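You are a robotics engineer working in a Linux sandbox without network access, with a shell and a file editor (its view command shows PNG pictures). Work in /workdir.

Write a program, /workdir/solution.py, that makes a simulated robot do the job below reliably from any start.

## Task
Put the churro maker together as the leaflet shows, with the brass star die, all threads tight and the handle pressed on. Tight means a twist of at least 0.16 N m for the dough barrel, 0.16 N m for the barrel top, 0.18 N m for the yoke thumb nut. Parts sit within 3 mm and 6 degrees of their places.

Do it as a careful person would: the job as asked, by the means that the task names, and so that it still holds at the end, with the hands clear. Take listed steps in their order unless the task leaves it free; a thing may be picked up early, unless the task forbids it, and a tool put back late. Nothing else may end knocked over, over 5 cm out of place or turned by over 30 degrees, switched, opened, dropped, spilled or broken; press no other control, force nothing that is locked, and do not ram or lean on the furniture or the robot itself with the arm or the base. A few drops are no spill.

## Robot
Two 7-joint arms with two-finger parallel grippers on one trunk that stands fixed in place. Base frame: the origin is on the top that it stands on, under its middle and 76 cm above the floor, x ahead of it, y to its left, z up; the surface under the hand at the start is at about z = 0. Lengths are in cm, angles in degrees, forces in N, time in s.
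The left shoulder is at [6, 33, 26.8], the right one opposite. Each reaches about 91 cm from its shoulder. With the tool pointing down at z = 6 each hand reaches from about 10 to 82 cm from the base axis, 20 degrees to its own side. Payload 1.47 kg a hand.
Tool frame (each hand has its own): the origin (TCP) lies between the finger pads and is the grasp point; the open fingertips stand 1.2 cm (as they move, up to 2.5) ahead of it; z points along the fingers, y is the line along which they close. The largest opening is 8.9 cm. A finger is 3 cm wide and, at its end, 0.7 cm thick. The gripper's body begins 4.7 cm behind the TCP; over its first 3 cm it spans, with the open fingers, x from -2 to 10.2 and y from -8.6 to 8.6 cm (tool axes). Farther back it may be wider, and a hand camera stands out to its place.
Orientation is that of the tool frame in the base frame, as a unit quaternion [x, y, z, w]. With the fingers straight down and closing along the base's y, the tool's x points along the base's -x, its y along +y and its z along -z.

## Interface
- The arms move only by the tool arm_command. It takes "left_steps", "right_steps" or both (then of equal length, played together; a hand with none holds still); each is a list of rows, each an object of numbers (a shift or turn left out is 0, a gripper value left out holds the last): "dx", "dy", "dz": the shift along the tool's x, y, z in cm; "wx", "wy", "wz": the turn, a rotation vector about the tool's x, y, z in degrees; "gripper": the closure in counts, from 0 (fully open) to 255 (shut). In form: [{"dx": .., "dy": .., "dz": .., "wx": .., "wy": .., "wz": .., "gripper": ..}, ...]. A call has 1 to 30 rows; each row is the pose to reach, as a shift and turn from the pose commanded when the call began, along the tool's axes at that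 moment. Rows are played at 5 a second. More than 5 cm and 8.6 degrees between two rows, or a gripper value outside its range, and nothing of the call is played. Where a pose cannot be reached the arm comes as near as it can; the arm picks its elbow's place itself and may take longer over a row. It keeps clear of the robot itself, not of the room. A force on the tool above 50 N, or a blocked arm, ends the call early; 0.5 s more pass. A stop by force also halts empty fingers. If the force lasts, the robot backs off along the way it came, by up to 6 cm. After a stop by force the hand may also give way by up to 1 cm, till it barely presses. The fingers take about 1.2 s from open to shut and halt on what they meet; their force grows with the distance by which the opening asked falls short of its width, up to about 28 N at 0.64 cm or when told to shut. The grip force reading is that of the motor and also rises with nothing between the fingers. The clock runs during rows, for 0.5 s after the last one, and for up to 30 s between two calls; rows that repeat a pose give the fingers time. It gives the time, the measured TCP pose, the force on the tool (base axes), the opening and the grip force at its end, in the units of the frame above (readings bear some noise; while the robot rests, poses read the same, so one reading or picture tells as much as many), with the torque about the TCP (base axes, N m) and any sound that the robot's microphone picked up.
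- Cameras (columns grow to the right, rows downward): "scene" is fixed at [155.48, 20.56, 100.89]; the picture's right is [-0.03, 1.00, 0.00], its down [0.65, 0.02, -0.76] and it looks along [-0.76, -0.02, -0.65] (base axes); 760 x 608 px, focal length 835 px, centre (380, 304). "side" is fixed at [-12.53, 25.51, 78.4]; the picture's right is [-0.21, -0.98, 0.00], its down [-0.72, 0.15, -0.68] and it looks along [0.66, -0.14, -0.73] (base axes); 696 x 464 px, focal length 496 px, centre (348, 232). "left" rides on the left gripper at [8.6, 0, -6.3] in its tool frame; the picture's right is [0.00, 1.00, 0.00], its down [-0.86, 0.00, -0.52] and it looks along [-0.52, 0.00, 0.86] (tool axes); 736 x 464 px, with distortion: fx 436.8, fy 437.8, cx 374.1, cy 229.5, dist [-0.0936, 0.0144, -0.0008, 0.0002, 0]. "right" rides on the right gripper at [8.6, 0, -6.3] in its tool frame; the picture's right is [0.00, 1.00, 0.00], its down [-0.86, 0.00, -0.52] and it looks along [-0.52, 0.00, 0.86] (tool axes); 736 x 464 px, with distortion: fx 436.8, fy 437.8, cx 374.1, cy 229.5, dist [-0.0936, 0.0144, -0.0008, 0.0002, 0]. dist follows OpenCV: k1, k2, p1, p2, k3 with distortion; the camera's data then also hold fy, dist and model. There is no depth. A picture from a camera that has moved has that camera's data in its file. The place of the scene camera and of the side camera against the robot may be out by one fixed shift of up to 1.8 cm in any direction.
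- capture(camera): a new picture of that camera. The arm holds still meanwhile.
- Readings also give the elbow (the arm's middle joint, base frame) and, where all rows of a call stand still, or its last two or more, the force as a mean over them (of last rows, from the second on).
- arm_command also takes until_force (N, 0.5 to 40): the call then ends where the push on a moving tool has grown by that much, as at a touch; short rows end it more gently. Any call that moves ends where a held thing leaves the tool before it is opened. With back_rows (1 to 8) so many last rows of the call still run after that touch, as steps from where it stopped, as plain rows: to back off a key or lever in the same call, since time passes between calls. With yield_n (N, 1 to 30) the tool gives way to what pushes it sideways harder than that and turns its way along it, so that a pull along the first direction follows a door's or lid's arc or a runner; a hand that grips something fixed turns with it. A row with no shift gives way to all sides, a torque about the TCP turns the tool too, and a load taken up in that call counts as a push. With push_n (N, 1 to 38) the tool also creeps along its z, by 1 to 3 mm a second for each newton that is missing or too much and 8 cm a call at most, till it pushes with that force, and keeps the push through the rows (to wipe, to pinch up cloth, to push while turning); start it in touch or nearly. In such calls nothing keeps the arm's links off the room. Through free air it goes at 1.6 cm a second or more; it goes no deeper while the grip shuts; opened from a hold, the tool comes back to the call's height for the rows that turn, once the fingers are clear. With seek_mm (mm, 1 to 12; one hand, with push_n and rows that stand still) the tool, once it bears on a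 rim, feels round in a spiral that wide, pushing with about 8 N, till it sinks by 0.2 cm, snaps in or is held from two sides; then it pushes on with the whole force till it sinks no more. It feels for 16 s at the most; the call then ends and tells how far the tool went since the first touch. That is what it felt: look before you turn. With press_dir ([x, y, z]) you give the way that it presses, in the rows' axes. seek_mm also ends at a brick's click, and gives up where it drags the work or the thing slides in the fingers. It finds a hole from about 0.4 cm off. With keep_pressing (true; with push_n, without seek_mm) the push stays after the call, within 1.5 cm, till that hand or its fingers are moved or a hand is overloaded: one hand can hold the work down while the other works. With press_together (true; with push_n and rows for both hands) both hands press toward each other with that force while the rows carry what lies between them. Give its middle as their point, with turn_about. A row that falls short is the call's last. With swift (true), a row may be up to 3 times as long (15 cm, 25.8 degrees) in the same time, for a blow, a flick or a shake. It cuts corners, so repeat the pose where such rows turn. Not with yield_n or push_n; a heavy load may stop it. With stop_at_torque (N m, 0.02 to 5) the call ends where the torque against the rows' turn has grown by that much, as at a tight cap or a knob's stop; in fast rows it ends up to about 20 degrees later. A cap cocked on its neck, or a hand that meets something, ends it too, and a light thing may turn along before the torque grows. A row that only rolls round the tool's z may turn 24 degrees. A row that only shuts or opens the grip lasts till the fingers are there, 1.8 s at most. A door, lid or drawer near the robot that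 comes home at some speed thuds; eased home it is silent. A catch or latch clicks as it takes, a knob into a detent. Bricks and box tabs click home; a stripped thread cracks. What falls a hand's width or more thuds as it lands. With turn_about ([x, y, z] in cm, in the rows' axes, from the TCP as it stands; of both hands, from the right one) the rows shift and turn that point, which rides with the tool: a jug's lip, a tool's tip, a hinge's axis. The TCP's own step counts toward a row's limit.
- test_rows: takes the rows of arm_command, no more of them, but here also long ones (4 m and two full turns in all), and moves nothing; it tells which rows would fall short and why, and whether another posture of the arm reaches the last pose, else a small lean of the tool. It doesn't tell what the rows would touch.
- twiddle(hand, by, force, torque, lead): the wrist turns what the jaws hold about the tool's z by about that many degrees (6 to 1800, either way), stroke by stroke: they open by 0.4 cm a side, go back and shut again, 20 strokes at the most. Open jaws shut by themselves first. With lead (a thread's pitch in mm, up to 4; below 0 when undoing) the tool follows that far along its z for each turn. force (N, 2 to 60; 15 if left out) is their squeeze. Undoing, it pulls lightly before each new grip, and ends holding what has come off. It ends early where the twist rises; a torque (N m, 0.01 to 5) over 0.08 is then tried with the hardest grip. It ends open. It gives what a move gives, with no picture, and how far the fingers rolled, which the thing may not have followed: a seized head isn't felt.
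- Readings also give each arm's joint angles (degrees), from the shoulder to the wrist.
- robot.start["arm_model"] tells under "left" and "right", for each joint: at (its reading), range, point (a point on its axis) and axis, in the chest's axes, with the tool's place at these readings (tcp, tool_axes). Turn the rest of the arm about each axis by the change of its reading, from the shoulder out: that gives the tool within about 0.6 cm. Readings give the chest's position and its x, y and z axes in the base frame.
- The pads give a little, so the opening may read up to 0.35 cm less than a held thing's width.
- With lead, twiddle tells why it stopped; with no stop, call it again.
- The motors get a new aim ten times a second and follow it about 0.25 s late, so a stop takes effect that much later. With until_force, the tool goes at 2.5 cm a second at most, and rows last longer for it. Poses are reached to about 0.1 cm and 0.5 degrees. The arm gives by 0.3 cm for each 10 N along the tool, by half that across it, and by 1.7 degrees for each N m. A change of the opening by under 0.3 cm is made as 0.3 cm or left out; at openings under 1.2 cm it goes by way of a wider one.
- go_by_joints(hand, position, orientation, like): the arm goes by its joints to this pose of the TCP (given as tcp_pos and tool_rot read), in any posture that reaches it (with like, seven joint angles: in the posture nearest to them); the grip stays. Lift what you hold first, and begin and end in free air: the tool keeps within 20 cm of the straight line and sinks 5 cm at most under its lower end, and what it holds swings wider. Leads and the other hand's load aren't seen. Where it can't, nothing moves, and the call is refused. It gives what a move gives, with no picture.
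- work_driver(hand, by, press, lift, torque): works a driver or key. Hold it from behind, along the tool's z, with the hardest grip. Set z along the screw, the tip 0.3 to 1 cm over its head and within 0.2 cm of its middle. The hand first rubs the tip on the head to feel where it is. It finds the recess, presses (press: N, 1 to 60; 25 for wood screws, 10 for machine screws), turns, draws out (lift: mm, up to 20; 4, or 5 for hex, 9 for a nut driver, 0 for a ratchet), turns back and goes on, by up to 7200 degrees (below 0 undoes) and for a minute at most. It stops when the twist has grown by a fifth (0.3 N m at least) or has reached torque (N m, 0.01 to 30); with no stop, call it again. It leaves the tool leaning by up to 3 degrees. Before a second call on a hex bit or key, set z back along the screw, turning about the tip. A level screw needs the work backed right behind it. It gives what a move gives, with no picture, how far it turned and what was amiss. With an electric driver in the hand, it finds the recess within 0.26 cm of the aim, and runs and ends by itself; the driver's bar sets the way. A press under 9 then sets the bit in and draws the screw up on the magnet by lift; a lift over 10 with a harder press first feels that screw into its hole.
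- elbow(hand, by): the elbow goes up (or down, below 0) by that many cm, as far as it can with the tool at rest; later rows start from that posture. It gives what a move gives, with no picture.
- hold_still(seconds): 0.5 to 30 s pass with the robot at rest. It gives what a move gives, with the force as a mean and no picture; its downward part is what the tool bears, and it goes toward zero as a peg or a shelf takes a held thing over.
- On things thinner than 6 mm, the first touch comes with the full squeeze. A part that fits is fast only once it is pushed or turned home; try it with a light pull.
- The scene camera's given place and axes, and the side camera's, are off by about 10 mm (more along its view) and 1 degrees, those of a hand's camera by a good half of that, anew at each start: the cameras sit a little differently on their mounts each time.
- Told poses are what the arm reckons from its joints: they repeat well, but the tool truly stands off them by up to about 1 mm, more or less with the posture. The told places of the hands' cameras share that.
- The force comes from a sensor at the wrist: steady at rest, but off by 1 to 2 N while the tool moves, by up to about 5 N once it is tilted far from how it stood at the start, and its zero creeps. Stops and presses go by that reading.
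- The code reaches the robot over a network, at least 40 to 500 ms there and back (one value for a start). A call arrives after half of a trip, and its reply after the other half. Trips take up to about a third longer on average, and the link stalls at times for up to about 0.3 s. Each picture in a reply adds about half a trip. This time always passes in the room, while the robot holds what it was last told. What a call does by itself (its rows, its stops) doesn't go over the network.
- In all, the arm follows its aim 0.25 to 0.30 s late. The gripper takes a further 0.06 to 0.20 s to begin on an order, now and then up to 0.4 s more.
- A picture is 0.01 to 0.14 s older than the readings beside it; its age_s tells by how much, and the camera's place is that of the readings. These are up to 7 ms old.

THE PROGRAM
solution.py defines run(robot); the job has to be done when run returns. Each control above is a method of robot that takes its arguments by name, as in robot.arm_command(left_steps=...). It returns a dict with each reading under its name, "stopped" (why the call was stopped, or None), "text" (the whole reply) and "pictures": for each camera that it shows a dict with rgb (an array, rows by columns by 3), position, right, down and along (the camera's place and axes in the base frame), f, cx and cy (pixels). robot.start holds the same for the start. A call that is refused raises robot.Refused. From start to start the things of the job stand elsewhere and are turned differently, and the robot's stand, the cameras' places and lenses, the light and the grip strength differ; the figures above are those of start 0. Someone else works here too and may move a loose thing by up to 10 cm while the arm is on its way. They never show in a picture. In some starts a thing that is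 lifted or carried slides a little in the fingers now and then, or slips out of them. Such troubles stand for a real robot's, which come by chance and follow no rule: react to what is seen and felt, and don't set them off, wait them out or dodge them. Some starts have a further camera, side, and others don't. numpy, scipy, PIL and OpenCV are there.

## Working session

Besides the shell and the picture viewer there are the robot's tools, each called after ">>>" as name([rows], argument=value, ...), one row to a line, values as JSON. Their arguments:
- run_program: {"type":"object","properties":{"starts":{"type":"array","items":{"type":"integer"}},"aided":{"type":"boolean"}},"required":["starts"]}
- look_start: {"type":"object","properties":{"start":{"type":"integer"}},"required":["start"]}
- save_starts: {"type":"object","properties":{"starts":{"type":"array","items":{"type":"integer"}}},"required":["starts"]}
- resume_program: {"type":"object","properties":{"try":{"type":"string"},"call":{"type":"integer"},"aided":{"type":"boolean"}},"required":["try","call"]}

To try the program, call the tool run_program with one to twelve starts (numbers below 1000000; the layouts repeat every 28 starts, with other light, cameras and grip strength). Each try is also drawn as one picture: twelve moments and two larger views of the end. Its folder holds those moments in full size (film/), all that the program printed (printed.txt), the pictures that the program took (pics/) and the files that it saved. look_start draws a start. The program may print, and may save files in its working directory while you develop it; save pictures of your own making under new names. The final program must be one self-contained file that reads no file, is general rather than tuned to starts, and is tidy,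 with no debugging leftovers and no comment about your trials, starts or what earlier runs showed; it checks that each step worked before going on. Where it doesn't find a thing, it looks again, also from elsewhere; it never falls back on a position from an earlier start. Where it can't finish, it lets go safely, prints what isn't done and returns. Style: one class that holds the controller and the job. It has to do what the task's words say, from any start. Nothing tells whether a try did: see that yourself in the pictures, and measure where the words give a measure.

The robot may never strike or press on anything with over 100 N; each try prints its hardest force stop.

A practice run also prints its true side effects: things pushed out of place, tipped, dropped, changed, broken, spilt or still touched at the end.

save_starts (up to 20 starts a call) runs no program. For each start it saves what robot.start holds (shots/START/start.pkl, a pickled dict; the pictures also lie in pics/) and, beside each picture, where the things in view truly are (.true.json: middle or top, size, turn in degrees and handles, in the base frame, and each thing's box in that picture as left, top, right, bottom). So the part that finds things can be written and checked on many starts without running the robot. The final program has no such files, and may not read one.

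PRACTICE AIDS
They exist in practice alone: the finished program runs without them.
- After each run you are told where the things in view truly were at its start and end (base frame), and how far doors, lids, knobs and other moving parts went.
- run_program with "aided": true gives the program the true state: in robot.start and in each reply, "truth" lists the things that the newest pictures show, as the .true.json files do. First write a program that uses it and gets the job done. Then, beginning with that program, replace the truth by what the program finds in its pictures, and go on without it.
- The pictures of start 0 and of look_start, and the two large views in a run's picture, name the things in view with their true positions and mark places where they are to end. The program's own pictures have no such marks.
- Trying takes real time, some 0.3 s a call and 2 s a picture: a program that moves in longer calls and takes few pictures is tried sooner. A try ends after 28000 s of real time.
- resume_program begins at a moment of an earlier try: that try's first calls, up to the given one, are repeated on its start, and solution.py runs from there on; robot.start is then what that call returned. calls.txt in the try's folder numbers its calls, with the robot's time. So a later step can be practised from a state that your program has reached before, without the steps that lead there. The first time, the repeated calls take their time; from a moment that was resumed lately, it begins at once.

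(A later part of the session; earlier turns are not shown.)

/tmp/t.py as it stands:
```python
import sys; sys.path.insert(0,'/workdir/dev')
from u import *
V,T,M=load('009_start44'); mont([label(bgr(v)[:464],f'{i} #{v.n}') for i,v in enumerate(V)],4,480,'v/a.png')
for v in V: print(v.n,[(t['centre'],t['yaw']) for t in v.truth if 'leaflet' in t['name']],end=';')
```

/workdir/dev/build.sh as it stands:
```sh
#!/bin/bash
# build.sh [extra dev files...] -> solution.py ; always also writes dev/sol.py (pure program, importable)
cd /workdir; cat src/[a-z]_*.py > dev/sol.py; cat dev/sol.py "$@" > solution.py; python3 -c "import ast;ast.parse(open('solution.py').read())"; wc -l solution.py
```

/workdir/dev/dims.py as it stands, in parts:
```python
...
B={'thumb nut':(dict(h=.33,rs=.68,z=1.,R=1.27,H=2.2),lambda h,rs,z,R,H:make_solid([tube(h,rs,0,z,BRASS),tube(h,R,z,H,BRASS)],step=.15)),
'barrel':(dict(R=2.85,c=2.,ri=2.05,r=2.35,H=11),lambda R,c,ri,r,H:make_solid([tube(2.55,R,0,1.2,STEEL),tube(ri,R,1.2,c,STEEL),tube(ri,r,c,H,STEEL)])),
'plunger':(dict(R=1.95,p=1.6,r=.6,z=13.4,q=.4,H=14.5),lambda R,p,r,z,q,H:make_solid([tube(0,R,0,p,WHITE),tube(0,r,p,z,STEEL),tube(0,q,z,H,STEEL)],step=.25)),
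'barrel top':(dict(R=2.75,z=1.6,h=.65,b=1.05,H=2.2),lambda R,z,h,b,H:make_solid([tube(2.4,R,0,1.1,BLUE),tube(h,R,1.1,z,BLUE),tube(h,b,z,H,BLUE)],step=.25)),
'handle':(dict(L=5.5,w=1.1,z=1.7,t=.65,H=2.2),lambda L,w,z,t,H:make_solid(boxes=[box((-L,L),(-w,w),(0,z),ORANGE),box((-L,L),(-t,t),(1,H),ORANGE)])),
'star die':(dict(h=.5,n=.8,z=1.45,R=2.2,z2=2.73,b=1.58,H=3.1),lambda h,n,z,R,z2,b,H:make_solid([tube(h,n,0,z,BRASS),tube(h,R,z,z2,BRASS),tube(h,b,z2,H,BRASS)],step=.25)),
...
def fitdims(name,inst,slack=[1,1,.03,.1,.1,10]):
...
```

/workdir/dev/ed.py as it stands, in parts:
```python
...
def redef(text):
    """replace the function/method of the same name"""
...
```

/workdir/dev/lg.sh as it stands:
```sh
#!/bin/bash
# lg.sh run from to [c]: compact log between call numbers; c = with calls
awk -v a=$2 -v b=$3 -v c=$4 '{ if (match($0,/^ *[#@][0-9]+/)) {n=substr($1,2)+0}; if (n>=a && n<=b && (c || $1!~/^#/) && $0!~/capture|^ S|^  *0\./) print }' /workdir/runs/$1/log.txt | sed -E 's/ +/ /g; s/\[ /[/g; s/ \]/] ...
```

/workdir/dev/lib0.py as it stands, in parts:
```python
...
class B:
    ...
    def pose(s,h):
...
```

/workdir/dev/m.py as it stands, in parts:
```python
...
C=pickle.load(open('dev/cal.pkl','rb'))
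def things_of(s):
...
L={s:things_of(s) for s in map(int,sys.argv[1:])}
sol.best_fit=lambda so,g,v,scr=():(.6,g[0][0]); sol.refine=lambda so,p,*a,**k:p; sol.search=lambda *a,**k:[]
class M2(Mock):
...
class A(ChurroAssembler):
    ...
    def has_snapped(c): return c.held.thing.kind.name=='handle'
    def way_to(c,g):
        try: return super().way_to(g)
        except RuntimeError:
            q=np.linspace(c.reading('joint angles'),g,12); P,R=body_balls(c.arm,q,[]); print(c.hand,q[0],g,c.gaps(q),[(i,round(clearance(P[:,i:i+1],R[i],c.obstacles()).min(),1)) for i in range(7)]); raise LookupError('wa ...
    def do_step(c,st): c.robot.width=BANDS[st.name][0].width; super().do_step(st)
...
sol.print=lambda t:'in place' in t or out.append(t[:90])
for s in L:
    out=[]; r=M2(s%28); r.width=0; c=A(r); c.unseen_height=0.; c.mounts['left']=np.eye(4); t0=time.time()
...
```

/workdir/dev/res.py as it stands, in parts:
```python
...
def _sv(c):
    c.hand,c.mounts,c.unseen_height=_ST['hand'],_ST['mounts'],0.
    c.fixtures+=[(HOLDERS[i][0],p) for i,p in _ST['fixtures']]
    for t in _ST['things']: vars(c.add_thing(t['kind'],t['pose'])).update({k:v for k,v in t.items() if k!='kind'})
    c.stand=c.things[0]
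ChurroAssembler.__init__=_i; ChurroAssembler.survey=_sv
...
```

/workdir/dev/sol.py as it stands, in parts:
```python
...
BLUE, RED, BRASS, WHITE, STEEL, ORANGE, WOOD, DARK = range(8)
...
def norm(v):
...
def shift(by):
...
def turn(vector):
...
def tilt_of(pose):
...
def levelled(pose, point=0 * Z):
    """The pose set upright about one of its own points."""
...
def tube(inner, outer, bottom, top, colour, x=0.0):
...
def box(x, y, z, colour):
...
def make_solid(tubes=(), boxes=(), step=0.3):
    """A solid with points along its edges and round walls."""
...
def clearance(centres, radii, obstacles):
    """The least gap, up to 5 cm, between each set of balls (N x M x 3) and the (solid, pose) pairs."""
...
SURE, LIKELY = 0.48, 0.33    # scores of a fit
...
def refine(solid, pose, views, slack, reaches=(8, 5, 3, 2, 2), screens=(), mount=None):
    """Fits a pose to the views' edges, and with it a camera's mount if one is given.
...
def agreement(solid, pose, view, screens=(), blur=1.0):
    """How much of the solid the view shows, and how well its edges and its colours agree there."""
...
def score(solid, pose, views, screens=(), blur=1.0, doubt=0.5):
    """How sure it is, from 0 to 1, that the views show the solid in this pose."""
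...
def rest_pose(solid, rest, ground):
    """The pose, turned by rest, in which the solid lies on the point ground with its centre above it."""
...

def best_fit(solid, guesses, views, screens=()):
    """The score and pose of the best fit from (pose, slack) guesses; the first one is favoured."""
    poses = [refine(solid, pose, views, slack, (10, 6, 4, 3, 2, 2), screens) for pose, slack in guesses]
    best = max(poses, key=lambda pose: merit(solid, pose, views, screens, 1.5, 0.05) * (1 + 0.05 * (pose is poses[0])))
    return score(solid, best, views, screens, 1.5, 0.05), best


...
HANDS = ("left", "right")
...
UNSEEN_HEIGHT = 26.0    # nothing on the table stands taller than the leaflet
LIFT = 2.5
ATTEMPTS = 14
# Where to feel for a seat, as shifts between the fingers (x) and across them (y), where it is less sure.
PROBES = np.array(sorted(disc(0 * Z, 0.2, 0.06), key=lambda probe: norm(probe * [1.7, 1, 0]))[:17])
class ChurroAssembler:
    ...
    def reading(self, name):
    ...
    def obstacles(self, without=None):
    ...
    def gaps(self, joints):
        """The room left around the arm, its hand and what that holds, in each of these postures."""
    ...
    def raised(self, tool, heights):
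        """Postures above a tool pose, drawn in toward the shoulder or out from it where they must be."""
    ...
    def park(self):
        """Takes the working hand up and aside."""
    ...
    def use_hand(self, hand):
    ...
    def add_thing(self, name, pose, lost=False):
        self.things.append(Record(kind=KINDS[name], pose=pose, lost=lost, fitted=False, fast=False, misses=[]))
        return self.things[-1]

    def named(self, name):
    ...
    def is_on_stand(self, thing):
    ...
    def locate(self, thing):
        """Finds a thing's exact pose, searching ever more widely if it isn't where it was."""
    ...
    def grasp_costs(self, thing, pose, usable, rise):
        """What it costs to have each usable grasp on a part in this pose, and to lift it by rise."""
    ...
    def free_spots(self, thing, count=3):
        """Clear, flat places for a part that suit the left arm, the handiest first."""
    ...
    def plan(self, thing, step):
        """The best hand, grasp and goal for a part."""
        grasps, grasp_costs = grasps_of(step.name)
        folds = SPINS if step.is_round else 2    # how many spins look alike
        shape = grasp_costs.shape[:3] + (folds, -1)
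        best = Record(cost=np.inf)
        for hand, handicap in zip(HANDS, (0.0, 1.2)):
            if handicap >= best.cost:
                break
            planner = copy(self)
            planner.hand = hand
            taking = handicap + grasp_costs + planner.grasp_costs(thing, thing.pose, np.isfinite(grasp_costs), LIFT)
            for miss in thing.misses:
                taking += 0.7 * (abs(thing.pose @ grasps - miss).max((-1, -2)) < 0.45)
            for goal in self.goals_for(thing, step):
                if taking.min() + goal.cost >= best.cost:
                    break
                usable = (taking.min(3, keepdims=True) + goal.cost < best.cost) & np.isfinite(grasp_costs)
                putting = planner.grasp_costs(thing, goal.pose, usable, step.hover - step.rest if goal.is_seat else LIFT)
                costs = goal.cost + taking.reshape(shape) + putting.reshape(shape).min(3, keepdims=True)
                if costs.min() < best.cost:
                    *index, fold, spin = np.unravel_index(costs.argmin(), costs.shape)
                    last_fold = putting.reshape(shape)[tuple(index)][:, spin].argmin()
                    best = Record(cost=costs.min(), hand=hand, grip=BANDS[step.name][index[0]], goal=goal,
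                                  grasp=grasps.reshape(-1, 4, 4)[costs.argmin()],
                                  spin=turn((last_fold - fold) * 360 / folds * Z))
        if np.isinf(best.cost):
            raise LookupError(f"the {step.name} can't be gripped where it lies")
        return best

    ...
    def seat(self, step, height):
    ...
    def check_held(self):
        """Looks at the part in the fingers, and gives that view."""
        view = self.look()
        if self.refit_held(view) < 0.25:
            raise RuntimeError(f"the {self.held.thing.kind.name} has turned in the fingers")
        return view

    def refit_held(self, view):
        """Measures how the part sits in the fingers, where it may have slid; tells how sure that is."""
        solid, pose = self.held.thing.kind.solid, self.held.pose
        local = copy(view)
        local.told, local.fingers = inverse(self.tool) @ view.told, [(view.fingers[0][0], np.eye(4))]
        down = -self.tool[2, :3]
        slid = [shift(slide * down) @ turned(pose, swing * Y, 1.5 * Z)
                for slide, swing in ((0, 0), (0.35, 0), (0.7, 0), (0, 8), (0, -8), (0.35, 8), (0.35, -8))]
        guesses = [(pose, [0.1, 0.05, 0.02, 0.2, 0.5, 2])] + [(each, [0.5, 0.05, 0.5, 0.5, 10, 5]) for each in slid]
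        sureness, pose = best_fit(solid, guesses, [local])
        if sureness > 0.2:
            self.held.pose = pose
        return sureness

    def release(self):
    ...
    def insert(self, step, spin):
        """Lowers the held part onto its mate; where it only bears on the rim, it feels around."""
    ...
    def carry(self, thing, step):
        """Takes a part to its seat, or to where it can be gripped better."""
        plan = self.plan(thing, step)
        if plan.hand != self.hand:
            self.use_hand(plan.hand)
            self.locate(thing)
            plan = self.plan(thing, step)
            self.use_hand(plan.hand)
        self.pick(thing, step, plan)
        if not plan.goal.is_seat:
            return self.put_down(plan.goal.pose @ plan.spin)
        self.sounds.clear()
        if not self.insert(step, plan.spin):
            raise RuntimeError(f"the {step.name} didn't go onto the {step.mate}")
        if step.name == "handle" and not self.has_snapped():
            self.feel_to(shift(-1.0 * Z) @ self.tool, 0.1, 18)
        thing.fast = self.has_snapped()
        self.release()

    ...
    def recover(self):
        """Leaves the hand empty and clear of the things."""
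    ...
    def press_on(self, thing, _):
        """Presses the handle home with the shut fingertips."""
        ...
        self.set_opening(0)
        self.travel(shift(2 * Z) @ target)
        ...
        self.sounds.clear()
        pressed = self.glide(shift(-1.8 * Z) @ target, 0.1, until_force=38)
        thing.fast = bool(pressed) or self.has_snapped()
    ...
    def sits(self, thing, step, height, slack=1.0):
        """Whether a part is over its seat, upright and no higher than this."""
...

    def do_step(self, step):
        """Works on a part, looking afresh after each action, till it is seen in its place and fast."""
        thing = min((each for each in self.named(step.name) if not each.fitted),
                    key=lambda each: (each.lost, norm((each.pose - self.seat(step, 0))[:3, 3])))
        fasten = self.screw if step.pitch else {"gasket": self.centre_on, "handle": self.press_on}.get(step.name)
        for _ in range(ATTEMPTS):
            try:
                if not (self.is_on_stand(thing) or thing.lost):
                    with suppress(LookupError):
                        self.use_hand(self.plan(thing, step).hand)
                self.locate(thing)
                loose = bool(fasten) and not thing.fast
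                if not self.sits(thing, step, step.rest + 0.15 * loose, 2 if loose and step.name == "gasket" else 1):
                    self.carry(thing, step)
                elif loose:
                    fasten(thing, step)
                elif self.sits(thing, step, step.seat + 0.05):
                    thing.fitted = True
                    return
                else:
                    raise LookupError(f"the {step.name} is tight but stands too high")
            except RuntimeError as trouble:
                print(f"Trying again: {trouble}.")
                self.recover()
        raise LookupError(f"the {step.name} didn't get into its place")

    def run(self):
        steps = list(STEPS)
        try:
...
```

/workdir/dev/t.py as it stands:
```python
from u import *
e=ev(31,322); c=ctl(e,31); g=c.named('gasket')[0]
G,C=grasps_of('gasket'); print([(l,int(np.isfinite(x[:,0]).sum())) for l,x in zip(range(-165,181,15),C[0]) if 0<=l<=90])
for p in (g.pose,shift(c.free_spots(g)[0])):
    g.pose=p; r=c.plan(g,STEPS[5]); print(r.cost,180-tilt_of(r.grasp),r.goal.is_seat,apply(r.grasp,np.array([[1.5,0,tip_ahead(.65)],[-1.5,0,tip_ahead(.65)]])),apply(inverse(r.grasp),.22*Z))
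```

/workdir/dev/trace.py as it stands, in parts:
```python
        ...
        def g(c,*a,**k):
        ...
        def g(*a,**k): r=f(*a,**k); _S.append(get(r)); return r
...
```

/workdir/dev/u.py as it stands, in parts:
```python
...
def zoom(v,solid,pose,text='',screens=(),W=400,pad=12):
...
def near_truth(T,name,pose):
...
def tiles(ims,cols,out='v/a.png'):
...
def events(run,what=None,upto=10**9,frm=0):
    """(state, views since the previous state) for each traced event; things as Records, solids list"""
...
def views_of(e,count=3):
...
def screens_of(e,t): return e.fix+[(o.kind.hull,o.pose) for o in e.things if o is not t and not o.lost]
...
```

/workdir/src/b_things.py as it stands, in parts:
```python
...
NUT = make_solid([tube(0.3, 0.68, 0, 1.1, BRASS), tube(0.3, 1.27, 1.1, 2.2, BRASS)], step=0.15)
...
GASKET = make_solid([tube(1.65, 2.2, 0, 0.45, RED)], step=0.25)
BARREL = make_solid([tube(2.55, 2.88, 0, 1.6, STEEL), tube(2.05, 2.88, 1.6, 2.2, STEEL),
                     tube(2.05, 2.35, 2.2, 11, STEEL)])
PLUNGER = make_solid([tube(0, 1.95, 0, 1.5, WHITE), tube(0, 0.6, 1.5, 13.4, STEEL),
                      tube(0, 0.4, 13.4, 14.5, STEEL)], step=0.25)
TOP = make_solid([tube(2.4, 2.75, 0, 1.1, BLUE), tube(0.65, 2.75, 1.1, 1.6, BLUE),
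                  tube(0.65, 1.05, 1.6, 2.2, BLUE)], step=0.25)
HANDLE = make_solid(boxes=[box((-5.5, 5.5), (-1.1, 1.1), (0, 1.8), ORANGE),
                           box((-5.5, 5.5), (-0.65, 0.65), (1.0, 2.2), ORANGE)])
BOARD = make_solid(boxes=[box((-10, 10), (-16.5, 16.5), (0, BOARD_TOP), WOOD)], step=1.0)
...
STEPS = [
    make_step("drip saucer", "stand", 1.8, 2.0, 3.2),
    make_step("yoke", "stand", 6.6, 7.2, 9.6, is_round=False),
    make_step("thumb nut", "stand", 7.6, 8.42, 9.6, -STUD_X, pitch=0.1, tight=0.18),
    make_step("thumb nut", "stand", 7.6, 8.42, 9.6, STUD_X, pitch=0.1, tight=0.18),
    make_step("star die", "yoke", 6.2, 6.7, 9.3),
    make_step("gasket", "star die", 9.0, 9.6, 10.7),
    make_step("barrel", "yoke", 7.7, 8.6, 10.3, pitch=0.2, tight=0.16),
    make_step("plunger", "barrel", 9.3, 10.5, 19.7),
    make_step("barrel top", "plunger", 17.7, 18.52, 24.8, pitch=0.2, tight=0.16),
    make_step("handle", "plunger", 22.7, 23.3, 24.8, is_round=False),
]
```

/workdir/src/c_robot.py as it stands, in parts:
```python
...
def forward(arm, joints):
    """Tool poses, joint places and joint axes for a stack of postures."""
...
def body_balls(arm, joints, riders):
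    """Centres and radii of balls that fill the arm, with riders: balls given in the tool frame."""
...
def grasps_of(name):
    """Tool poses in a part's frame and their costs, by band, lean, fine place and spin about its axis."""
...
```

```bash
cd /workdir && cat > /tmp/p.py <<'EOF'
import sys; sys.path.insert(0,'/workdir/dev'); from ed import *
rep('''"yoke", 6.2, 6.7, 9.3)''','''"yoke", 6.15, 6.7, 9.3)''')
rep('''"star die", 9.0, 9.6, 10.7)''','''"star die", 9.0, 9.7, 10.7)''')
rep('''                    thing.fitted = True
''','''                    thing.pose, thing.fitted = shift((step.seat - thing.pose[2, 3]) * Z) @ levelled(thing.pose), True
''')
EOF
python3 /tmp/p.py; sed -i "s/    c.stand=c.things\[0\]/    c.stand=c.things[0]; c.named('star die')[0].pose[2,3]=6.15/" dev/res.py; sed -i "s/^G,C=/c.named('star die')[0].pose[2,3]=6.15; G,C=/" dev/t.py; python3 dev/t.py | grep -E "True|False";  dev/build.sh dev/rec.py dev/trace.py dev/res.py
```

```text
1.5366520641037913 15.00000000042769 True [[1.68 0.85 0.14]
1.658024554251532 15.00000000042769 True [[ 1.4   1.26  0.14]
1748 solution.py
```

>>> resume_program(try="010_start31", call=314, aided=true)

```text
start 31: the program ran to its end; ended at 1609 s after 663 calls; force stops 0; side effects: none; picture: runs/015_start31/film.png
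truly, at the start (base frame, cm): churro maker stand middle [51.5, 16.0, 4.4], turned 36.0 degrees; drip saucer middle [34.0, 1.1, 1.7], turned 36.0 degrees; two-armed yoke middle [16.0, 7.0, 1.8], turned -138.0 degrees; star die middle [22.2, -15.1, 1.6], turned 131.0 degrees; die gasket middle [25.9, -4.7, 1.9], turned 36.0 degrees; dough plunger middle [74.6, 45.7, 7.3], turned 44.0 degrees; yoke thumb nut middle [52.8, 37.5, 1.1], turned -143.0 degrees; yoke thumb nut middle [71.6, 22.7, 2.0], turned -49.0 degrees; dough barrel middle [62.1, 34.9, 6.4], turned 36.0 degrees; barrel top middle [79.3, 29.4, 2.0], turned 162.0 degrees; cross handle middle [86.4, 22.8, 2.0], turned 33.0 degrees; churro maker leaflet middle [37.4, 45.8, 13.3], turned 33.0 degrees; plain die middle [39.9, -7.0, 2.6], turned 36.0 degrees; churro die board middle [29.4, -1.0, 1.2], turned 36.0 degrees
truly, at the end (base frame, cm): churro maker stand middle [51.5, 16.0, 4.4], turned 36.0 degrees; drip saucer middle [51.5, 16.0, 2.6], turned 102.0 degrees; two-armed yoke middle [51.5, 16.0, 7.5], turned -143.0 degrees; star die middle [51.5, 16.0, 7.7], turned 105.0 degrees; dough plunger middle [51.5, 16.0, 16.8], turned 3.0 degrees; yoke thumb nut middle [46.5, 12.3, 8.7], turned 172.0 degrees; yoke thumb nut middle [56.5, 19.7, 8.7], turned -66.0 degrees; dough barrel middle [51.5, 16.0, 13.2], turned 111.0 degrees; barrel top middle [51.5, 16.0, 18.8], turned 137.0 degrees; cross handle middle [51.5, 16.0, 24.1], turned -144.0 degrees; churro maker leaflet middle [37.4, 45.8, 13.3], turned 33.0 degrees
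Giving up: the handle didn't get into its place. Not fitted: handle.
END sim 1609 real 1587 cpu 66 calls 978
```

```bash
cd /workdir && sed -i 's/| uniq -f1/| sed -E "s\/ at\\[[^]]*\\]\/\/; s\/ tilt.0 \/ \/; s\/ ttilt0\/\/; s\/refit_held\/held\/" | grep -vE "do_step|recover|reach_for|in place" | uniq -f1/' dev/lg.sh; dev/lg.sh 015_start31 316 999 | head -70
```

```text
@322 inspect: gasket err[.04 .01 -.01] [.66 .82 .82 .81]
@322 plan: left cost1.56 lean15/15 g[1.27 1.55 2.92] seat
Trying again: the gasket slipped out of the fingers.
@336 inspect: gasket err[.03 -.02 .02] [.68 .84 .84 .8]
@336 plan: left cost1.54 lean15/15 g[1.27 1.55 2.92] seat
@346 held: [1.54 1.9 2.62] ax[-14.95 -.04] gasket tilt.2 rel[.04 -. 10.62] err[-.02 -.03 .02] [.73]
@349 line_up: seat[51.56 15.98] off[.07 -.03] [.73 .63]
@352 held: [1.57 1.89 2.63] ax[-14.95 .01] gasket tilt.3 rel[.12 -.1 10.72] err[.04 . .12] [.71]
@354 insert: True z9.11 [.73 .63 .71]
@363 inspect: gasket rel[-.06 -.09 9.12] err[-.03 .04 .02] ttilt1 [.76 .02 .68 .85 .85 .61]
@377 centre_on: [.51 .53]
@384 inspect: gasket rel[.03 -.14 9.11] err[-.04 .06 .01] ttilt1 [.74 .03 .68 .85 .85 .59]
@384 plan: left cost.07 lean0/0 g[. -. 11.01] seat
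@391 inspect: barrel err[-.06 .02 .03] [.58 .74 .74 .82 .6]
@391 plan: left cost.06 lean0/0 g[. . 11.01] seat
@401 held: [-.07 .04 10.96] ax[-.15 -.35] barrel tilt.2 rel[.01 .02 10.34] err[-.05 .05 .04] [.74]
@404 line_up: seat[51.53 16.06] off[.01 .02] [.74 .69]
@407 held: [-.08 .03 10.97] ax[-.1 -.36] barrel tilt.1 rel[.06 .04 10.26] err[-.07 .02 .06] [.7]
@409 insert: True z8.37 [.74 .69 .7]
@418 inspect: barrel rel[.04 -.04 8.34] err[. .06 .04] [.74 -1. .63 .81 .81]
@447 screw: True [.72]
@454 inspect: barrel rel[.05 -.03 7.76] err[.01 .05 .06] [.79 -1. -1. .6 .76 .77]
@454 plan: left cost.46 lean15/15 g[-.43 -.12 13.66] seat
@461 inspect: plunger err[-.07 .01 -.08] [.59 .75 .74 .85]
@461 plan: left cost.45 lean15/15 g[-.43 -.12 13.66] seat
@470 held: [-3.01 .04 13.32] ax[14.6 -.22] plunger tilt.2 rel[.19 -.07 19.77] err[-.08 .1 -.08] [.8]
@472 line_up: seat[51.46 16.07] off[.03 -.01] [.8 .73]
@474 held: [-3.04 .02 13.32] ax[14.6 -.16] plunger tilt.1 rel[-.02 .05 19.66] err[-.01 .01 -.09] [.81]
@478 insert: True z9.47 [.8 .73 .81]
@487 inspect: plunger rel[.04 -.03 9.45] err[. .06 -.1] [.76 .18 .12 .19 .18 .62 .6]
@487 plan: left cost.88 lean15/16 g[.42 . 2.7] seat
@494 inspect: barrel top err[-.04 .07 .07] [.64 .81 .81 .73]
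@494 plan: left cost.81 lean15/15 g[-.47 . 2.55] seat
@503 held: [-.06 -.02 2.49] ax[14.84 .25] barrel top tilt.1 rel[.1 -.18 24.91] err[.03 -.03 .21] [.73]
@506 line_up: seat[51.46 16.09] off[.03 .01] [.73 .78]
@509 held: [. -.02 2.5] ax[14.81 .26] barrel top tilt.1 rel[.11 -.05 24.82] err[.05 .02 .22] [.72]
@525 insert: True z18.52 [.73 .78 .72]
@534 inspect: barrel top rel[.02 -.08 18.41] err[.01 .04 .11] [.78 .26 .4 -1. .36 .72 .72]
@561 screw: True [.73]
@568 inspect: barrel top rel[.08 -.07 17.85] err[.03 .07 .15] [.77 .22 -1. .38 .35 .75 .75]
@575 inspect: handle err[-.02 .08 .05] [.54 .73 .75]
@575 plan: left cost2.41 lean30/30 g[-.15 -. 2.96] seat
@589 held: [1.37 -.03 2.84] ax[-27.63 -.13] handle tilt1.1 rel[-.04 -.06 24.71] err[-.07 .02 -.09] [.33]
@601 inspect: stand rel[-. . .] err[.07 .05 -.09] [.74 -1. .74 .74]
@601 line_up: seat[51.5 16.08] off[.03 .03] [.33 .05 .74 -1. .74 .74]
@605 held: [1.37 -.03 2.84] ax[-27.73 -.25] handle tilt.3 rel[.08 .01 24.81] err[.02 .02 -.03] ttilt1 [.33]
@607 insert: True z22.98 [.33 .05 .74 -1. .74 .74 .33]
@617 inspect: handle rel[.1 -.08 23.12] err[-.07 .04 .12] [.73 .17 .18 .45 .24 .73 .73]
@617 plan: left cost.07 lean0/0 g[-. -. 2.57] seat
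@625 held: [-.18 -.01 3.01] ax[-.31 -.56] handle tilt.5 rel[-.14 .1 24.26] err[-.18 -.05 -.34] [.75]
@627 line_up: seat[51.37 15.99] off[.05 .02] [.75 .6]
@629 held: [-.2 -.04 3.01] ax[-.31 -.57] handle tilt.2 rel[.04 .08 24.78] err[-.2 -.04 -.42] ttilt1 [.73]
@631 insert: True z22.68 [.75 .6 .73]
@641 inspect: handle rel[.08 -.12 23.09] err[-.04 .02 .09] [.71 .16 .11 .5 .76 .76]
@641 plan: left cost.07 lean0/0 g[-. -. 2.57] seat
@649 held: [-.03 -. 2.94] ax[-1.31 -.19] handle tilt1.2 rel[-.04 .09 24.33] err[-.19 -.1 -.37] [.75]
@651 line_up: seat[51.43 16.05] off[.06 .05] [.75 .55]
@653 held: [-.04 . 2.94] ax[-1.37 -.19] handle tilt.2 rel[.07 .03 24.77] err[-.2 -.04 -.33] ttilt1 [.7]
@655 insert: True z22.69 [.75 .55 .7]
@665 inspect: handle rel[.04 -.09 23.12] err[.02 .03 .12] [.71 .18 .19 .44 .19 .72 .72]
@665 plan: left cost.07 lean0/0 g[-. -. 2.57] seat
@673 held: [-.08 -.02 3.] ax[-1.85 .06] handle tilt1.6 rel[-.1 .05 24.28] err[-.1 -.06 -.42] [.74]
@675 line_up: seat[51.48 16.04] off[.06 -.01] [.74 .61]
@677 held: [-.08 -.05 3.] ax[-1.83 .06] handle tilt.2 rel[.06 . 24.76] err[-.13 -.12 -.34] ttilt2 [.73]
@679 insert: True z22.68 [.74 .61 .73]
@689 inspect: handle rel[-.01 -.07 23.14] err[-.04 -. .14] [.71 .14 .2 .58 .73 .72]
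@689 plan: left cost.07 lean0/0 g[-. -. 2.57] seat
@697 held: [.02 -.03 3.07] ax[-1.78 .12] handle tilt1.6 rel[-.07 .02 24.23] err[-.17 -.07 -.37] [.71]
@699 line_up: seat[51.5 16.09] off[.03 -.] [.71 .66]
@701 held: [.01 -.02 3.07] ax[-1.74 .12] handle tilt.1 rel[-.01 -.06 24.75] err[-.11 -.07 -.35] ttilt2 [.71]
```

```bash
cd /workdir && dev/lg.sh 015_start31 326 329 c; dev/lg.sh 015_start31 606 609 c; dev/lg.sh 015_start31 440 447 c; dev/lg.sh 015_start31 555 561 c; grep -h "gasket\|plunger" runs/008_start*/printed.txt runs/008_start*/log.txt 2>/dev/null | cut -c1-140 | tail -5; python3 dev/pic.py 015_start31 420 3 380 384 607 -c 250,130,490,370
```

```text
 #326 arm l p[27.19,-3.1,4.64] F[-.1,-.2,.3] Tz-.01 w1.87/.0 
 #327 arm l p[27.19,-3.11,4.66] F[-.1,-.1,.9] Tz-.02 w.53/26.4 
 #328 arm l p[27.21,-3.12,6.68] F[.1,-.3,.1] Tz.0 w.0/22.8  row 5 : th
Trying again: the gasket slipped out of the fingers.
 #329 arm l p[27.21,-3.12,6.68] F[-.1,-.2,.4] Tz-.01 w2.21/.1 
 #606 arm l p[51.65,16.08,27.65] F[-.1,.2,-.1] Tz.01 w2.21/26.4 
 #607 arm l p[51.64,16.09,26.13] F[-.6,-.1,1.4] Tz.0 w2.21/26.2  row 14 : t
@607 insert: True z22.98 [.33 .05 .74 -1. .74 .74 .33]
 #608 arm l p[51.78,16.09,26.03] F[-2.2,.5,16.2] Tz-.02 w2.21/26.1 
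 #609 arm l p[51.7,16.13,26.1] F[.2,.4,.6] Tz.01 w3.36/.1 
 #440 arm l p[51.55,16.03,19.0] F[.2,-.4,.1] Tz.18 w4.61/25.3 
 #441 arm l p[51.55,16.03,19.0] F[.0,-.2,.3] Tz.19 w4.61/25.2 
 #442 arm l p[51.55,16.03,19.0] F[.0,-.3,.4] Tz.23 w4.61/25.0 
 #443 arm l p[51.55,16.03,19.0] F[.1,-.3,.4] Tz.24 w4.61/24.8 
 #444 arm l p[51.55,16.03,18.99] F[.1,-.3,.5] Tz.27 w4.61/24.9 
 #445 arm l p[51.55,16.03,18.99] F[.1,.0,.3] Tz.0 w5.88/.0 
 #446 arm l p[51.55,16.03,18.99] F[.2,-.1,.4] Tz.0 w5.88/.0 
 #447 arm l p[51.47,16.05,24.54] F[.2,.0,.4] Tz.0 w5.88/.1 
@447 screw: True [.72]
 #555 arm l p[51.47,16.08,20.01] F[.4,.4,1.0] Tz.18 w5.52/23.0 
 #556 arm l p[51.47,16.08,20.01] F[.4,.1,.7] Tz.2 w5.52/23.7 
 #557 arm l p[51.47,16.08,20.01] F[.3,.2,1.0] Tz.23 w5.52/22.9 
 #558 arm l p[51.47,16.08,20.01] F[.2,-.1,.8] Tz.24 w5.52/23.5 
 #559 arm l p[51.47,16.08,20.0] F[.1,-.2,.6] Tz.0 w6.77/.1 
 #560 arm l p[51.47,16.08,20.0] F[.2,.0,.8] Tz.0 w6.77/.1 
 #561 arm l p[51.45,15.96,25.82] F[.3,.0,.6] Tz.0 w6.77/.1 
@561 screw: True [.73]
pic 32 handle held [('dough plunger', [51.0, 26.0, 16.6], 23.0, 0), ('cross handle', [51.0, 26.0, 23.8], -135.0, 0)]
pic 33 handle held [('dough plunger', [51.0, 26.0, 16.6], 23.0, 0), ('cross handle', [51.0, 26.0, 23.8], -135.0, 0)]
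pic 34 handle pulled [('dough plunger', [50.9, 26.1, 18.5], 23.0, 1), ('cross handle', [51.0, 26.0, 25.7], -135.0, 1)]
pic 35 handle turned [('dough plunger', [51.0, 26.1, 18.5], -7.0, 1), ('cross handle', [51.0, 26.0, 25.7], -165.0, 1)]
pic 36 end [('dough plunger', [51.0, 26.1, 16.6], -7.0, 0), ('cross handle', [51.0, 26.1, 23.8], -165.0, 0)]
```

View /workdir/v/a.png

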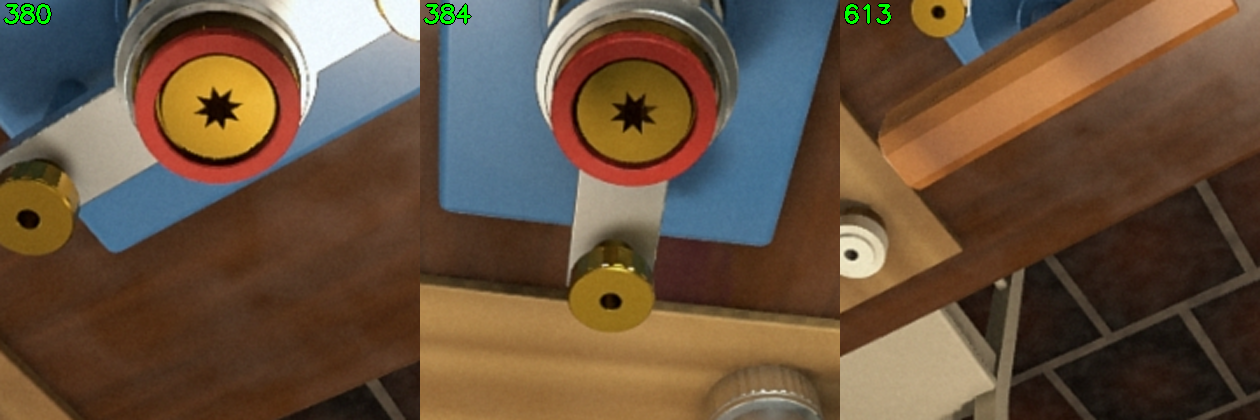

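View /workdir/start0/pics/000_scene.png

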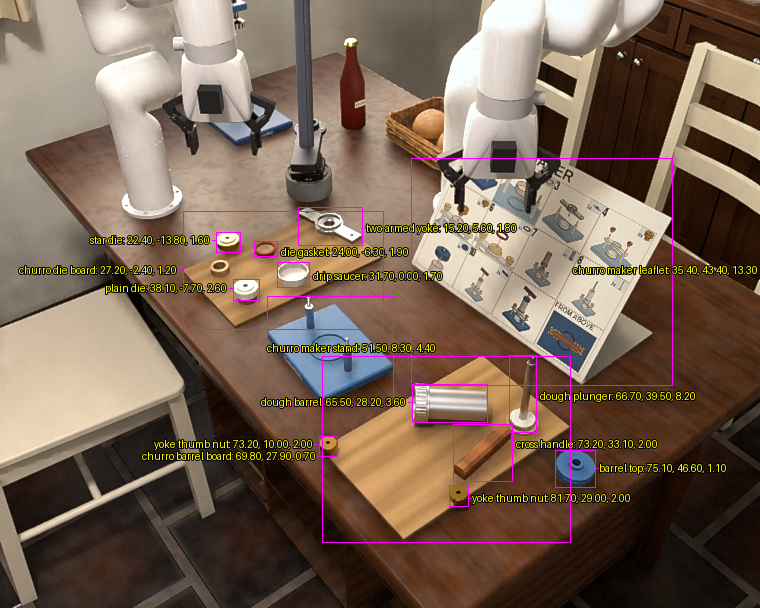

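```bash
cd /workdir && grep -o "^ *#[0-9]* \|heard.*" runs/015_start31/log.txt | grep -B1 heard | tr '\n' ' '; echo; cat > dev/t.py <<'EOF'
from dims import *
B['handle']=(dict(L=5.5,w=1.1,z=1.55,t=.5,H=2.2),lambda L,w,z,t,H:make_solid(boxes=[box((-L,L),(-w,w),(2.2-z,z),ORANGE),box((-L,L),(-t,t),(0,H),ORANGE)]))
E={e.n:e for e in events('015_start31',['inspect','refit_held'],655,385)}
for name,L in {'barrel':[391,418,454],'plunger':[461],'barrel top':[494,534,568],'handle':[575,617,641]}.items():
    I=[]
    for n in L:
        e=E[n]; V=views_of(e); t=[t for t in e.things if t.kind.name==name][0]; I.append((t.pose,V,screens_of(e,t)))
    so,I=fitdims(name,I,[1,1,.3,.01,.01,10]); T=[near_truth(V[0].truth,name,p)[0] for p,V,_ in I]; print('   z',np.array([p[2,3] for p,_,_ in I]),[(t['centre'][2],t['size']) for t in T[::2]])
ims=[zoom(I[1][1][1],so,I[1][0],W=430)]
for n in (605,629):
    e=E[n]; v=views_of(e,1)[0]; ims.append(zoom(v,HANDLE,v.fingers[0][1]@e.held[1],str(n),W=430)); print(n,[(t['name'],t['centre']) for t in v.truth if t['centre'][2]>15])
tiles(ims,3)
EOF
python3 dev/t.py
```

```text
barrel 3 0.65 {'R': 2.85, 'c': 2.4, 'ri': 1.975, 'r': 2.325, 'H': 11}
   z [0.93 8.35 7.78] [(6.4, [5.8, 5.8, 11.0]), (13.2, [5.8, 5.8, 11.0])]
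plunger 1 0.65 {'R': 1.925, 'p': 1.45, 'r': 0.575, 'z': 13.35, 'q': 0.375, 'H': 14.55}
   z [-0.03] [(7.3, [3.9, 3.9, 14.6])]
barrel top 3 0.64 {'R': 2.8, 'z': 1.525, 'h': 0.65, 'b': 1.075, 'H': 2.15}
   z [ 0.98 18.43 17.87] [(2.0, [5.6, 5.6, 2.2]), (18.8, [5.6, 5.6, 2.2])]
handle 3 0.61 {'L': 5.5, 'w': 1.05, 'z': 1.6, 't': 0.6, 'H': 2.0}
   z [ 1.16 23.31 23.29] [(2.0, [11.0, 2.2, 2.2]), (24.1, [11.0, 2.2, 2.2])]
605 [('dough plunger', [51.5, 16.1, 16.8]), ('barrel top', [51.5, 16.0, 18.8]), ('cross handle', [51.5, 16.1, 25.9])]
629 [('dough plunger', [51.5, 16.0, 16.8]), ('barrel top', [51.5, 16.0, 18.8]), ('cross handle', [51.5, 16.1, 26.3])]
```

View /workdir/v/a.png

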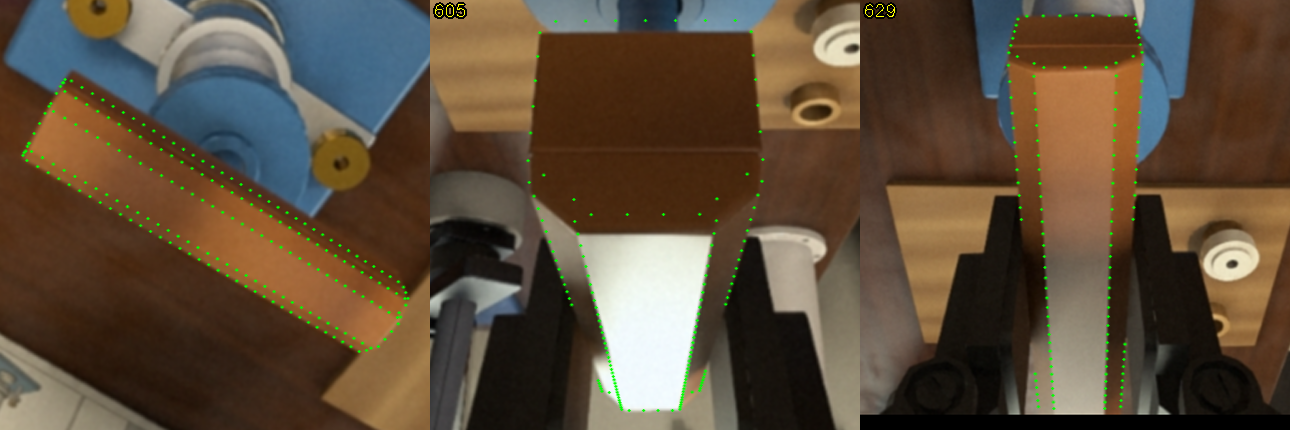

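```bash
cd /workdir && cat > dev/t.py <<'EOF'
from dims import *
B['handle']=(dict(L=5.5,w=1.1,z=1.6,t=.6,H=2.2,L2=5.4),lambda L,w,z,t,H,L2:make_solid(boxes=[box((-L,L),(-w,w),(0,z),ORANGE),box((-L2,L2),(-t,t),(1,H),ORANGE)]))
E={e.n:e for e in events('015_start31',['inspect','refit_held'],705,570)}; I=[]
for n,z in((575,.95),(617,23.05),(641,23.05)):
    e=E[n]; t=[t for t in e.things if t.kind.name=='handle'][0]; t.pose[2,3]=z; I.append((t.pose,views_of(e),screens_of(e,t)))
for n in(605,629,653):
    e=E[n]; v=views_of(e,1); p=v[0].fingers[0][1]@e.held[1]; p[:3,3]-=near_truth(v[0].truth,'handle',p)[1]-.05*Z; I.append((p,v,[]))
so,J=fitdims('handle',I,[1,1,.002,.01,.01,10])
for (p,v,s) in J:
    q=refine(so,p,v,[1,1,1,1,1,5],screens=s); print(near_truth(v[0].truth,'handle',q)[1],round(score(so,p,v,s,1.5,.05),2),round(score(so,q,v,s,1.5,.05),2),np.array(agreement(so,q,v[0],s,1.5)))
EOF
python3 dev/t.py
```

```text
handle 6 0.67 {'L': 5.5, 'w': 1.075, 'z': 1.8, 't': 0.6, 'H': 2.225, 'L2': 5.5}
[-0.03  0.1   0.05] 0.79 0.8 [1.   0.76 0.73]
[-0.08  0.05  0.09] 0.77 0.78 [1.   0.86 0.65]
[-0.04  0.01  0.07] 0.8 0.8 [1.   0.87 0.65]
[0.03 0.01 0.06] 0.24 0.38 [0.67 0.7  0.11]
[-0.09  0.03 -0.07] 0.66 0.74 [0.47 0.82 0.37]
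[-0.1   0.03 -0.01] 0.69 0.73 [0.49 0.8  0.38]
```

```bash
cd /workdir && cat > /tmp/p.py <<'EOF'
import sys; sys.path.insert(0,'/workdir/dev'); from ed import *
rep('''tube(2.55, 2.88, 0, 1.6, STEEL), tube(2.05, 2.88, 1.6, 2.2, STEEL),
                     tube(2.05, 2.35, 2.2, 11, STEEL)''','''tube(2.55, 2.86, 0, 1.6, STEEL), tube(2.0, 2.86, 1.6, 2.3, STEEL),
                     tube(2.0, 2.33, 2.3, 11, STEEL)''')
rep('''tube(0, 1.95, 0, 1.5, WHITE), tube(0, 0.6, 1.5, 13.4, STEEL),
                      tube(0, 0.4, 13.4, 14.5, STEEL)''','''tube(0, 1.93, 0, 1.45, WHITE), tube(0, 0.58, 1.45, 13.35, STEEL),
                      tube(0, 0.38, 13.35, 14.55, STEEL)''')
rep('''tube(2.4, 2.75, 0, 1.1, BLUE), tube(0.65, 2.75, 1.1, 1.6, BLUE),
                  tube(0.65, 1.05, 1.6, 2.2, BLUE)''','''tube(2.4, 2.8, 0, 1.1, BLUE), tube(0.65, 2.8, 1.1, 1.6, BLUE),
                  tube(0.65, 1.08, 1.6, 2.22, BLUE)''')
rep("(-1.1, 1.1), (0, 1.8)","(-1.07, 1.07), (0, 1.8)"); rep("(-0.65, 0.65), (1.0, 2.2)","(-0.6, 0.6), (1.0, 2.22)")
rep('''"star die", 9.0, 9.7, 10.7)''','''"star die", 9.05, 9.7, 10.7)''')
rep('''"barrel", 9.3, 10.5''','''"barrel", 9.55, 10.5'''); rep("18.52, 24.8","18.55, 25.0"); rep("22.7, 23.3, 24.8","23.0, 23.6, 25.0")
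rep("def best_fit(solid, guesses, views, screens=()):","def best_fit(solid, guesses, views, screens=(), favour=1.05):")
rep("0.05) * (1 + 0.05 * (pose is poses[0])))","0.05) * favour ** (pose is poses[0]))")
rep('''        sureness, pose = best_fit(solid, guesses, [local])
        if sureness > 0.2:
            self.held.pose = pose
        return sureness
''','''        _, pose = best_fit(solid, guesses, [local], favour=1.12)
        seen = agreement(solid, pose, local, blur=1.5)[1] > LIKELY    # by its edges alone: it may glare
        if seen:
            self.held.pose = pose
        return seen
''')
rep("where it may have slid; tells how sure that is.","where it may have slid; tells whether it is seen.")
rep("if self.refit_held(view) < 0.25:","if not self.refit_held(view):")
rep("0.1, 18)","0.1, PRESS)"); rep("until_force=38","until_force=PRESS"); rep("LIFT = 2.5\n","LIFT = 2.5\nPRESS = 40    # N, for the handle\n")
rep('''        thing.fast = self.has_snapped()
''','''        thing.fast = step.name == "handle" and self.has_snapped()
''')
rep("fast=False, misses=[]))","fast=False, misses=[],\n                                  troubles=dict.fromkeys(HANDS, 0)))")
rep('''        for hand, handicap in zip(HANDS, (0.0, 1.2)):
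            if handicap >= best.cost:
                break
''','''        for hand in HANDS:
            handicap = 1.2 * (hand == "right") + 0.3 * thing.troubles[hand]
            if handicap >= best.cost:
                break
''')
redef('''
    def do_step(self, step):
        """Works on a part, looking afresh after each action, till it is seen in its place and fast."""
        thing = min((each for each in self.named(step.name) if not each.fitted),
                    key=lambda each: (each.lost, norm((each.pose - self.seat(step, 0))[:3, 3])))
        fasten = self.screw if step.pitch else {"gasket": self.centre_on, "handle": self.press_on}.get(step.name)
        is_gasket = step.name == "gasket"
        for _ in range(ATTEMPTS):
            try:
                if not (self.is_on_stand(thing) or thing.lost):
                    with suppress(LookupError):
                        self.use_hand(self.plan(thing, step).hand)
                self.locate(thing)
                if (thing.fast or not fasten) and self.sits(thing, step, step.seat + 0.05):
                    thing.pose, thing.fitted = shift((step.seat - thing.pose[2, 3]) * Z) @ levelled(thing.pose), True
                    return
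                if thing.fast and not is_gasket:
                    raise LookupError(f"the {step.name} is fast, but not in its place")
                if fasten and not thing.fast and self.sits(thing, step, step.rest + 0.15, 1 + is_gasket):
                    fasten(thing, step)
                else:
                    self.carry(thing, step)
            except RuntimeError as trouble:
                print(f"Trying again: {trouble}.")
                thing.troubles[self.hand] += 1
                self.recover()
        raise LookupError(f"the {step.name} didn't get into its place")
''')
EOF
python3 /tmp/p.py; dev/build.sh >/dev/null; sed -i 's/sol.search=lambda \*a,\*\*k:\[\]/sol.search=lambda *a,**k:[]; sol.agreement=lambda *a,**k:(1,1,1)/; s/sol.best_fit=lambda so,g,v,scr=():/sol.best_fit=lambda so,g,v,scr=(),**k:/; /def way_to/,+3d' dev/m.py
(python3 dev/m.py 29 32 37 44 55 > /tmp/m1 2>&1 &  python3 dev/m.py 40 45 49 50 > /tmp/m2 2>&1; wait); cat /tmp/m1 /tmp/m2 | sed 's/ 0\/0//g' | cut -c1-420
```

```text
   mock: rows out of reach [21.81 26.58  3.52]
   mock: rows out of reach [21.81 26.58  3.52]
29 sim724 cpu32 saucer:l0.2 | yoke:l1.7 15/15 | mb nut:l0.1 | mb nut:l0.5 15/15 | ar die:l2.3 15/34 | gasket:l1.5 15/15 | barrel:l0.1 | lunger:l0.4 15/15 | el top:l3.4 45/45 | handle:l0.1
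32 sim740 cpu28 saucer:l0.4 | yoke:l2.1 30/30 | mb nut:l0.1 | mb nut:l0.1 | ar die:l2.2 15/32 | gasket:l1.5 15/15 | barrel:l2.9 45/51 | lunger:l0.1 | el top:l0.1 | handle:l1.2 15/20
37 sim764 cpu28 saucer:l1.5 15/15 | yoke:l0.8 | mb nut:l0.1 | mb nut:l0.5 15/15 | ar die:l0.8 | gasket:l1.5 15/15 | barrel:l2.9 45/49 | lunger:l5.7 105/10* | lunger:l4.1 60/30 | el top:l0.1 | handle:l0.1
44 sim837 cpu58 saucer:l0.2 | yoke:l0.9 | Trying again: there is no clear way. | yoke:l1.2 | Trying again: there is no clear way. | yoke:l1.5 | Trying again: there is no clear way. | yoke:l1.8 | Trying again: there is no clear way. | yoke:l2.1 | Trying again: there is no clear way. | yoke:l2.4 | Trying again: there is no clear way. | yoke:l2.7 | Trying again: there is no clear way. | yoke:l3.0 | Trying again: there i
55 sim763 cpu27 saucer:l0.4 | yoke:l0.4 | mb nut:l0.1 | mb nut:l0.1 | ar die:l2.2 15/34 | gasket:l1.5 15/15 | barrel:l2.6 45/48 | lunger:l7.1 120/28* | lunger:l3.7 45/45 | el top:l0.6 15/3 | handle:l0.8 15/15
40 sim734 cpu35 saucer:l1.0 15/15 | yoke:l0.7 | mb nut:l0.1 | mb nut:l0.1 | ar die:r2.0 | gasket:r2.7 15/15 | barrel:l0.1 | lunger:l0.1 | el top:l0.1 | handle:l0.1
45 sim247 cpu9 saucer:l0.2 | yoke:l0.7 | mb nut:l0.1 | mb nut:l5.9 105/16* | Giving up: the thumb nut can't be gripped where it lies. Not fitted: thumb nut, star die, 
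49 sim249 cpu9 saucer:l0.2 | yoke:l0.8 | mb nut:l0.1 | mb nut:l5.5 105/16* | Giving up: the thumb nut can't be gripped where it lies. Not fitted: thumb nut, star die, 
50 sim384 cpu69 saucer:l1.0 15/15 | yoke:l0.8 | mb nut:l0.1 | mb nut:l0.1 | ar die:l3.2 45/3* | Trying again: there is no clear way. | ar die:l3.5 45/3* | Trying again: there is no clear way. | ar die:l3.8 45/3* | Trying again: there is no clear way. | ar die:l4.1 45/3* | Trying again: there is no clear way. | ar die:l4.4 45/3* | Trying again: there is no clear way. | ar die:l4.7 45/3* | Trying again: there is no cle
```

```bash
cd /workdir && cat > dev/t.py <<'EOF'
import sys; sys.argv=['m']
src=open('dev/m.py').read(); i=src.index('for s in L:'); sys.path.insert(0,'dev'); exec(src[:i])
def mk(s):
    r=M2(s%28); r.width=0; c=A(r); c.unseen_height=0.; c.mounts['left']=np.eye(4); T=things_of(s)
    for n,p in T[0]: c.add_thing(n,p)
    c.stand=c.things[0]; c.fixtures=T[1]
    for c.hand in HANDS[::-1]: c.park()
    return c
out=[]
def way_to(c,g):
    try: return ChurroAssembler.way_to(c,g)
    except RuntimeError:
        q=np.linspace(c.reading('joint angles'),g,9); P,R=body_balls(c.arm,q,[]); E=forward(c.arm,q[[0,-1]])[0]; H=np.arange(10,46,7.)
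        print([f.name for f in traceback.extract_stack()[-4:-2]],q[0].round(),g.round(),E[:,:3,3].round().tolist(),'\n',c.gaps(q).round(1),[(i,round(x,1)) for i in range(19) if (x:=float(clearance(P[:,i:i+1],R[i],c.obstacles()).min()))<1],[[None if j is None else round(float(c.gaps(j[None])[0]),1) for j in c.raised(e,H)] for e in E]); raise LookupError
A.way_to=way_to
for s,k in((44,1),(50,4)):
    c=mk(s)
    with suppress(LookupError): c.do_step(STEPS[k])
c=mk(45); t=max(c.named('thumb nut'),key=lambda t:tilt_of(t.pose)); G,C=grasps_of('thumb nut')
print(np.arange(-165,181,15)[11:20]); print('own',C.min((0,2,3))[11:20]); print('seat',(C+c.grasp_costs(t,c.seat(STEPS[2],8.3),np.isfinite(C),1.4)).min((0,2,3))[11:20])
for p in (t.pose,rest_pose(NUT,turn(90*Y),c.free_spots(t)[0]),rest_pose(NUT,turn(62*Y),c.free_spots(t)[0])):
    print(p[:3,2:].T.ravel(),(C+c.grasp_costs(t,p,np.isfinite(C),LIFT)).min((0,2,3))[2:21])
EOF
python3 dev/t.py
```

```text
['inspect', 'circle'] [ 73.  32.   0.  86.   0.  62. -30.] [  73.   17.    0.  115.    0.   33. -115.] [[24.0, -26.0, 15.0], [23.0, -22.0, 14.0]] 
 [ 2.8  1.6 -0.2 -1.4 -1.9 -1.7 -0.8  0.9  3.1] [] [[2.8, 2.8, 2.8, 1.2, 1.2, 3.2], [3.1, 3.1, 3.1, 1.5, 1.5, 1.5]]
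['inspect', 'circle'] [  72.   22.    0.  109.    0.   33. -115.] [ 72.  37.  -0.  80.  -0.  63. -30.] [[24.0, -25.0, 13.0], [25.0, -27.0, 13.0]] 
 [ 1.6 -0.2 -1.4 -1.7 -1.6 -0.6  1.   2.9  2.6] [] [[1.6, 1.6, 1.6, 1.3, 1.3, 1.3], [2.6, 2.6, 2.6, 1.3, 1.7, 3.2]]
[  0  15  30  45  60  75  90 105 120]
own [0.06 0.07 0.07 0.06 0.06 0.05 0.05 0.05 0.06]
seat [0.06 0.26 0.6  1.26 2.03  inf  inf  inf  inf]
[ 0.8   0.59  0.02 74.26 47.58  1.63] [2.37 1.17 0.54  inf  inf  inf  inf  inf  inf  inf  inf  inf  inf  inf  inf  inf 0.87 1.17  inf]
[ 1.    0.    0.   57.82 40.52  2.17] [3.25 1.69 0.45 0.05 0.25  inf  inf  inf  inf  inf  inf  inf  inf  inf 1.79 1.32 1.56 2.54 3.78]
[ 0.88  0.    0.47 57.95 40.52  1.5 ] [ inf  inf  inf 1.45 0.33 0.08 0.29  inf  inf  inf  inf  inf 1.58 1.16 1.18 1.92  inf  inf  inf]
```

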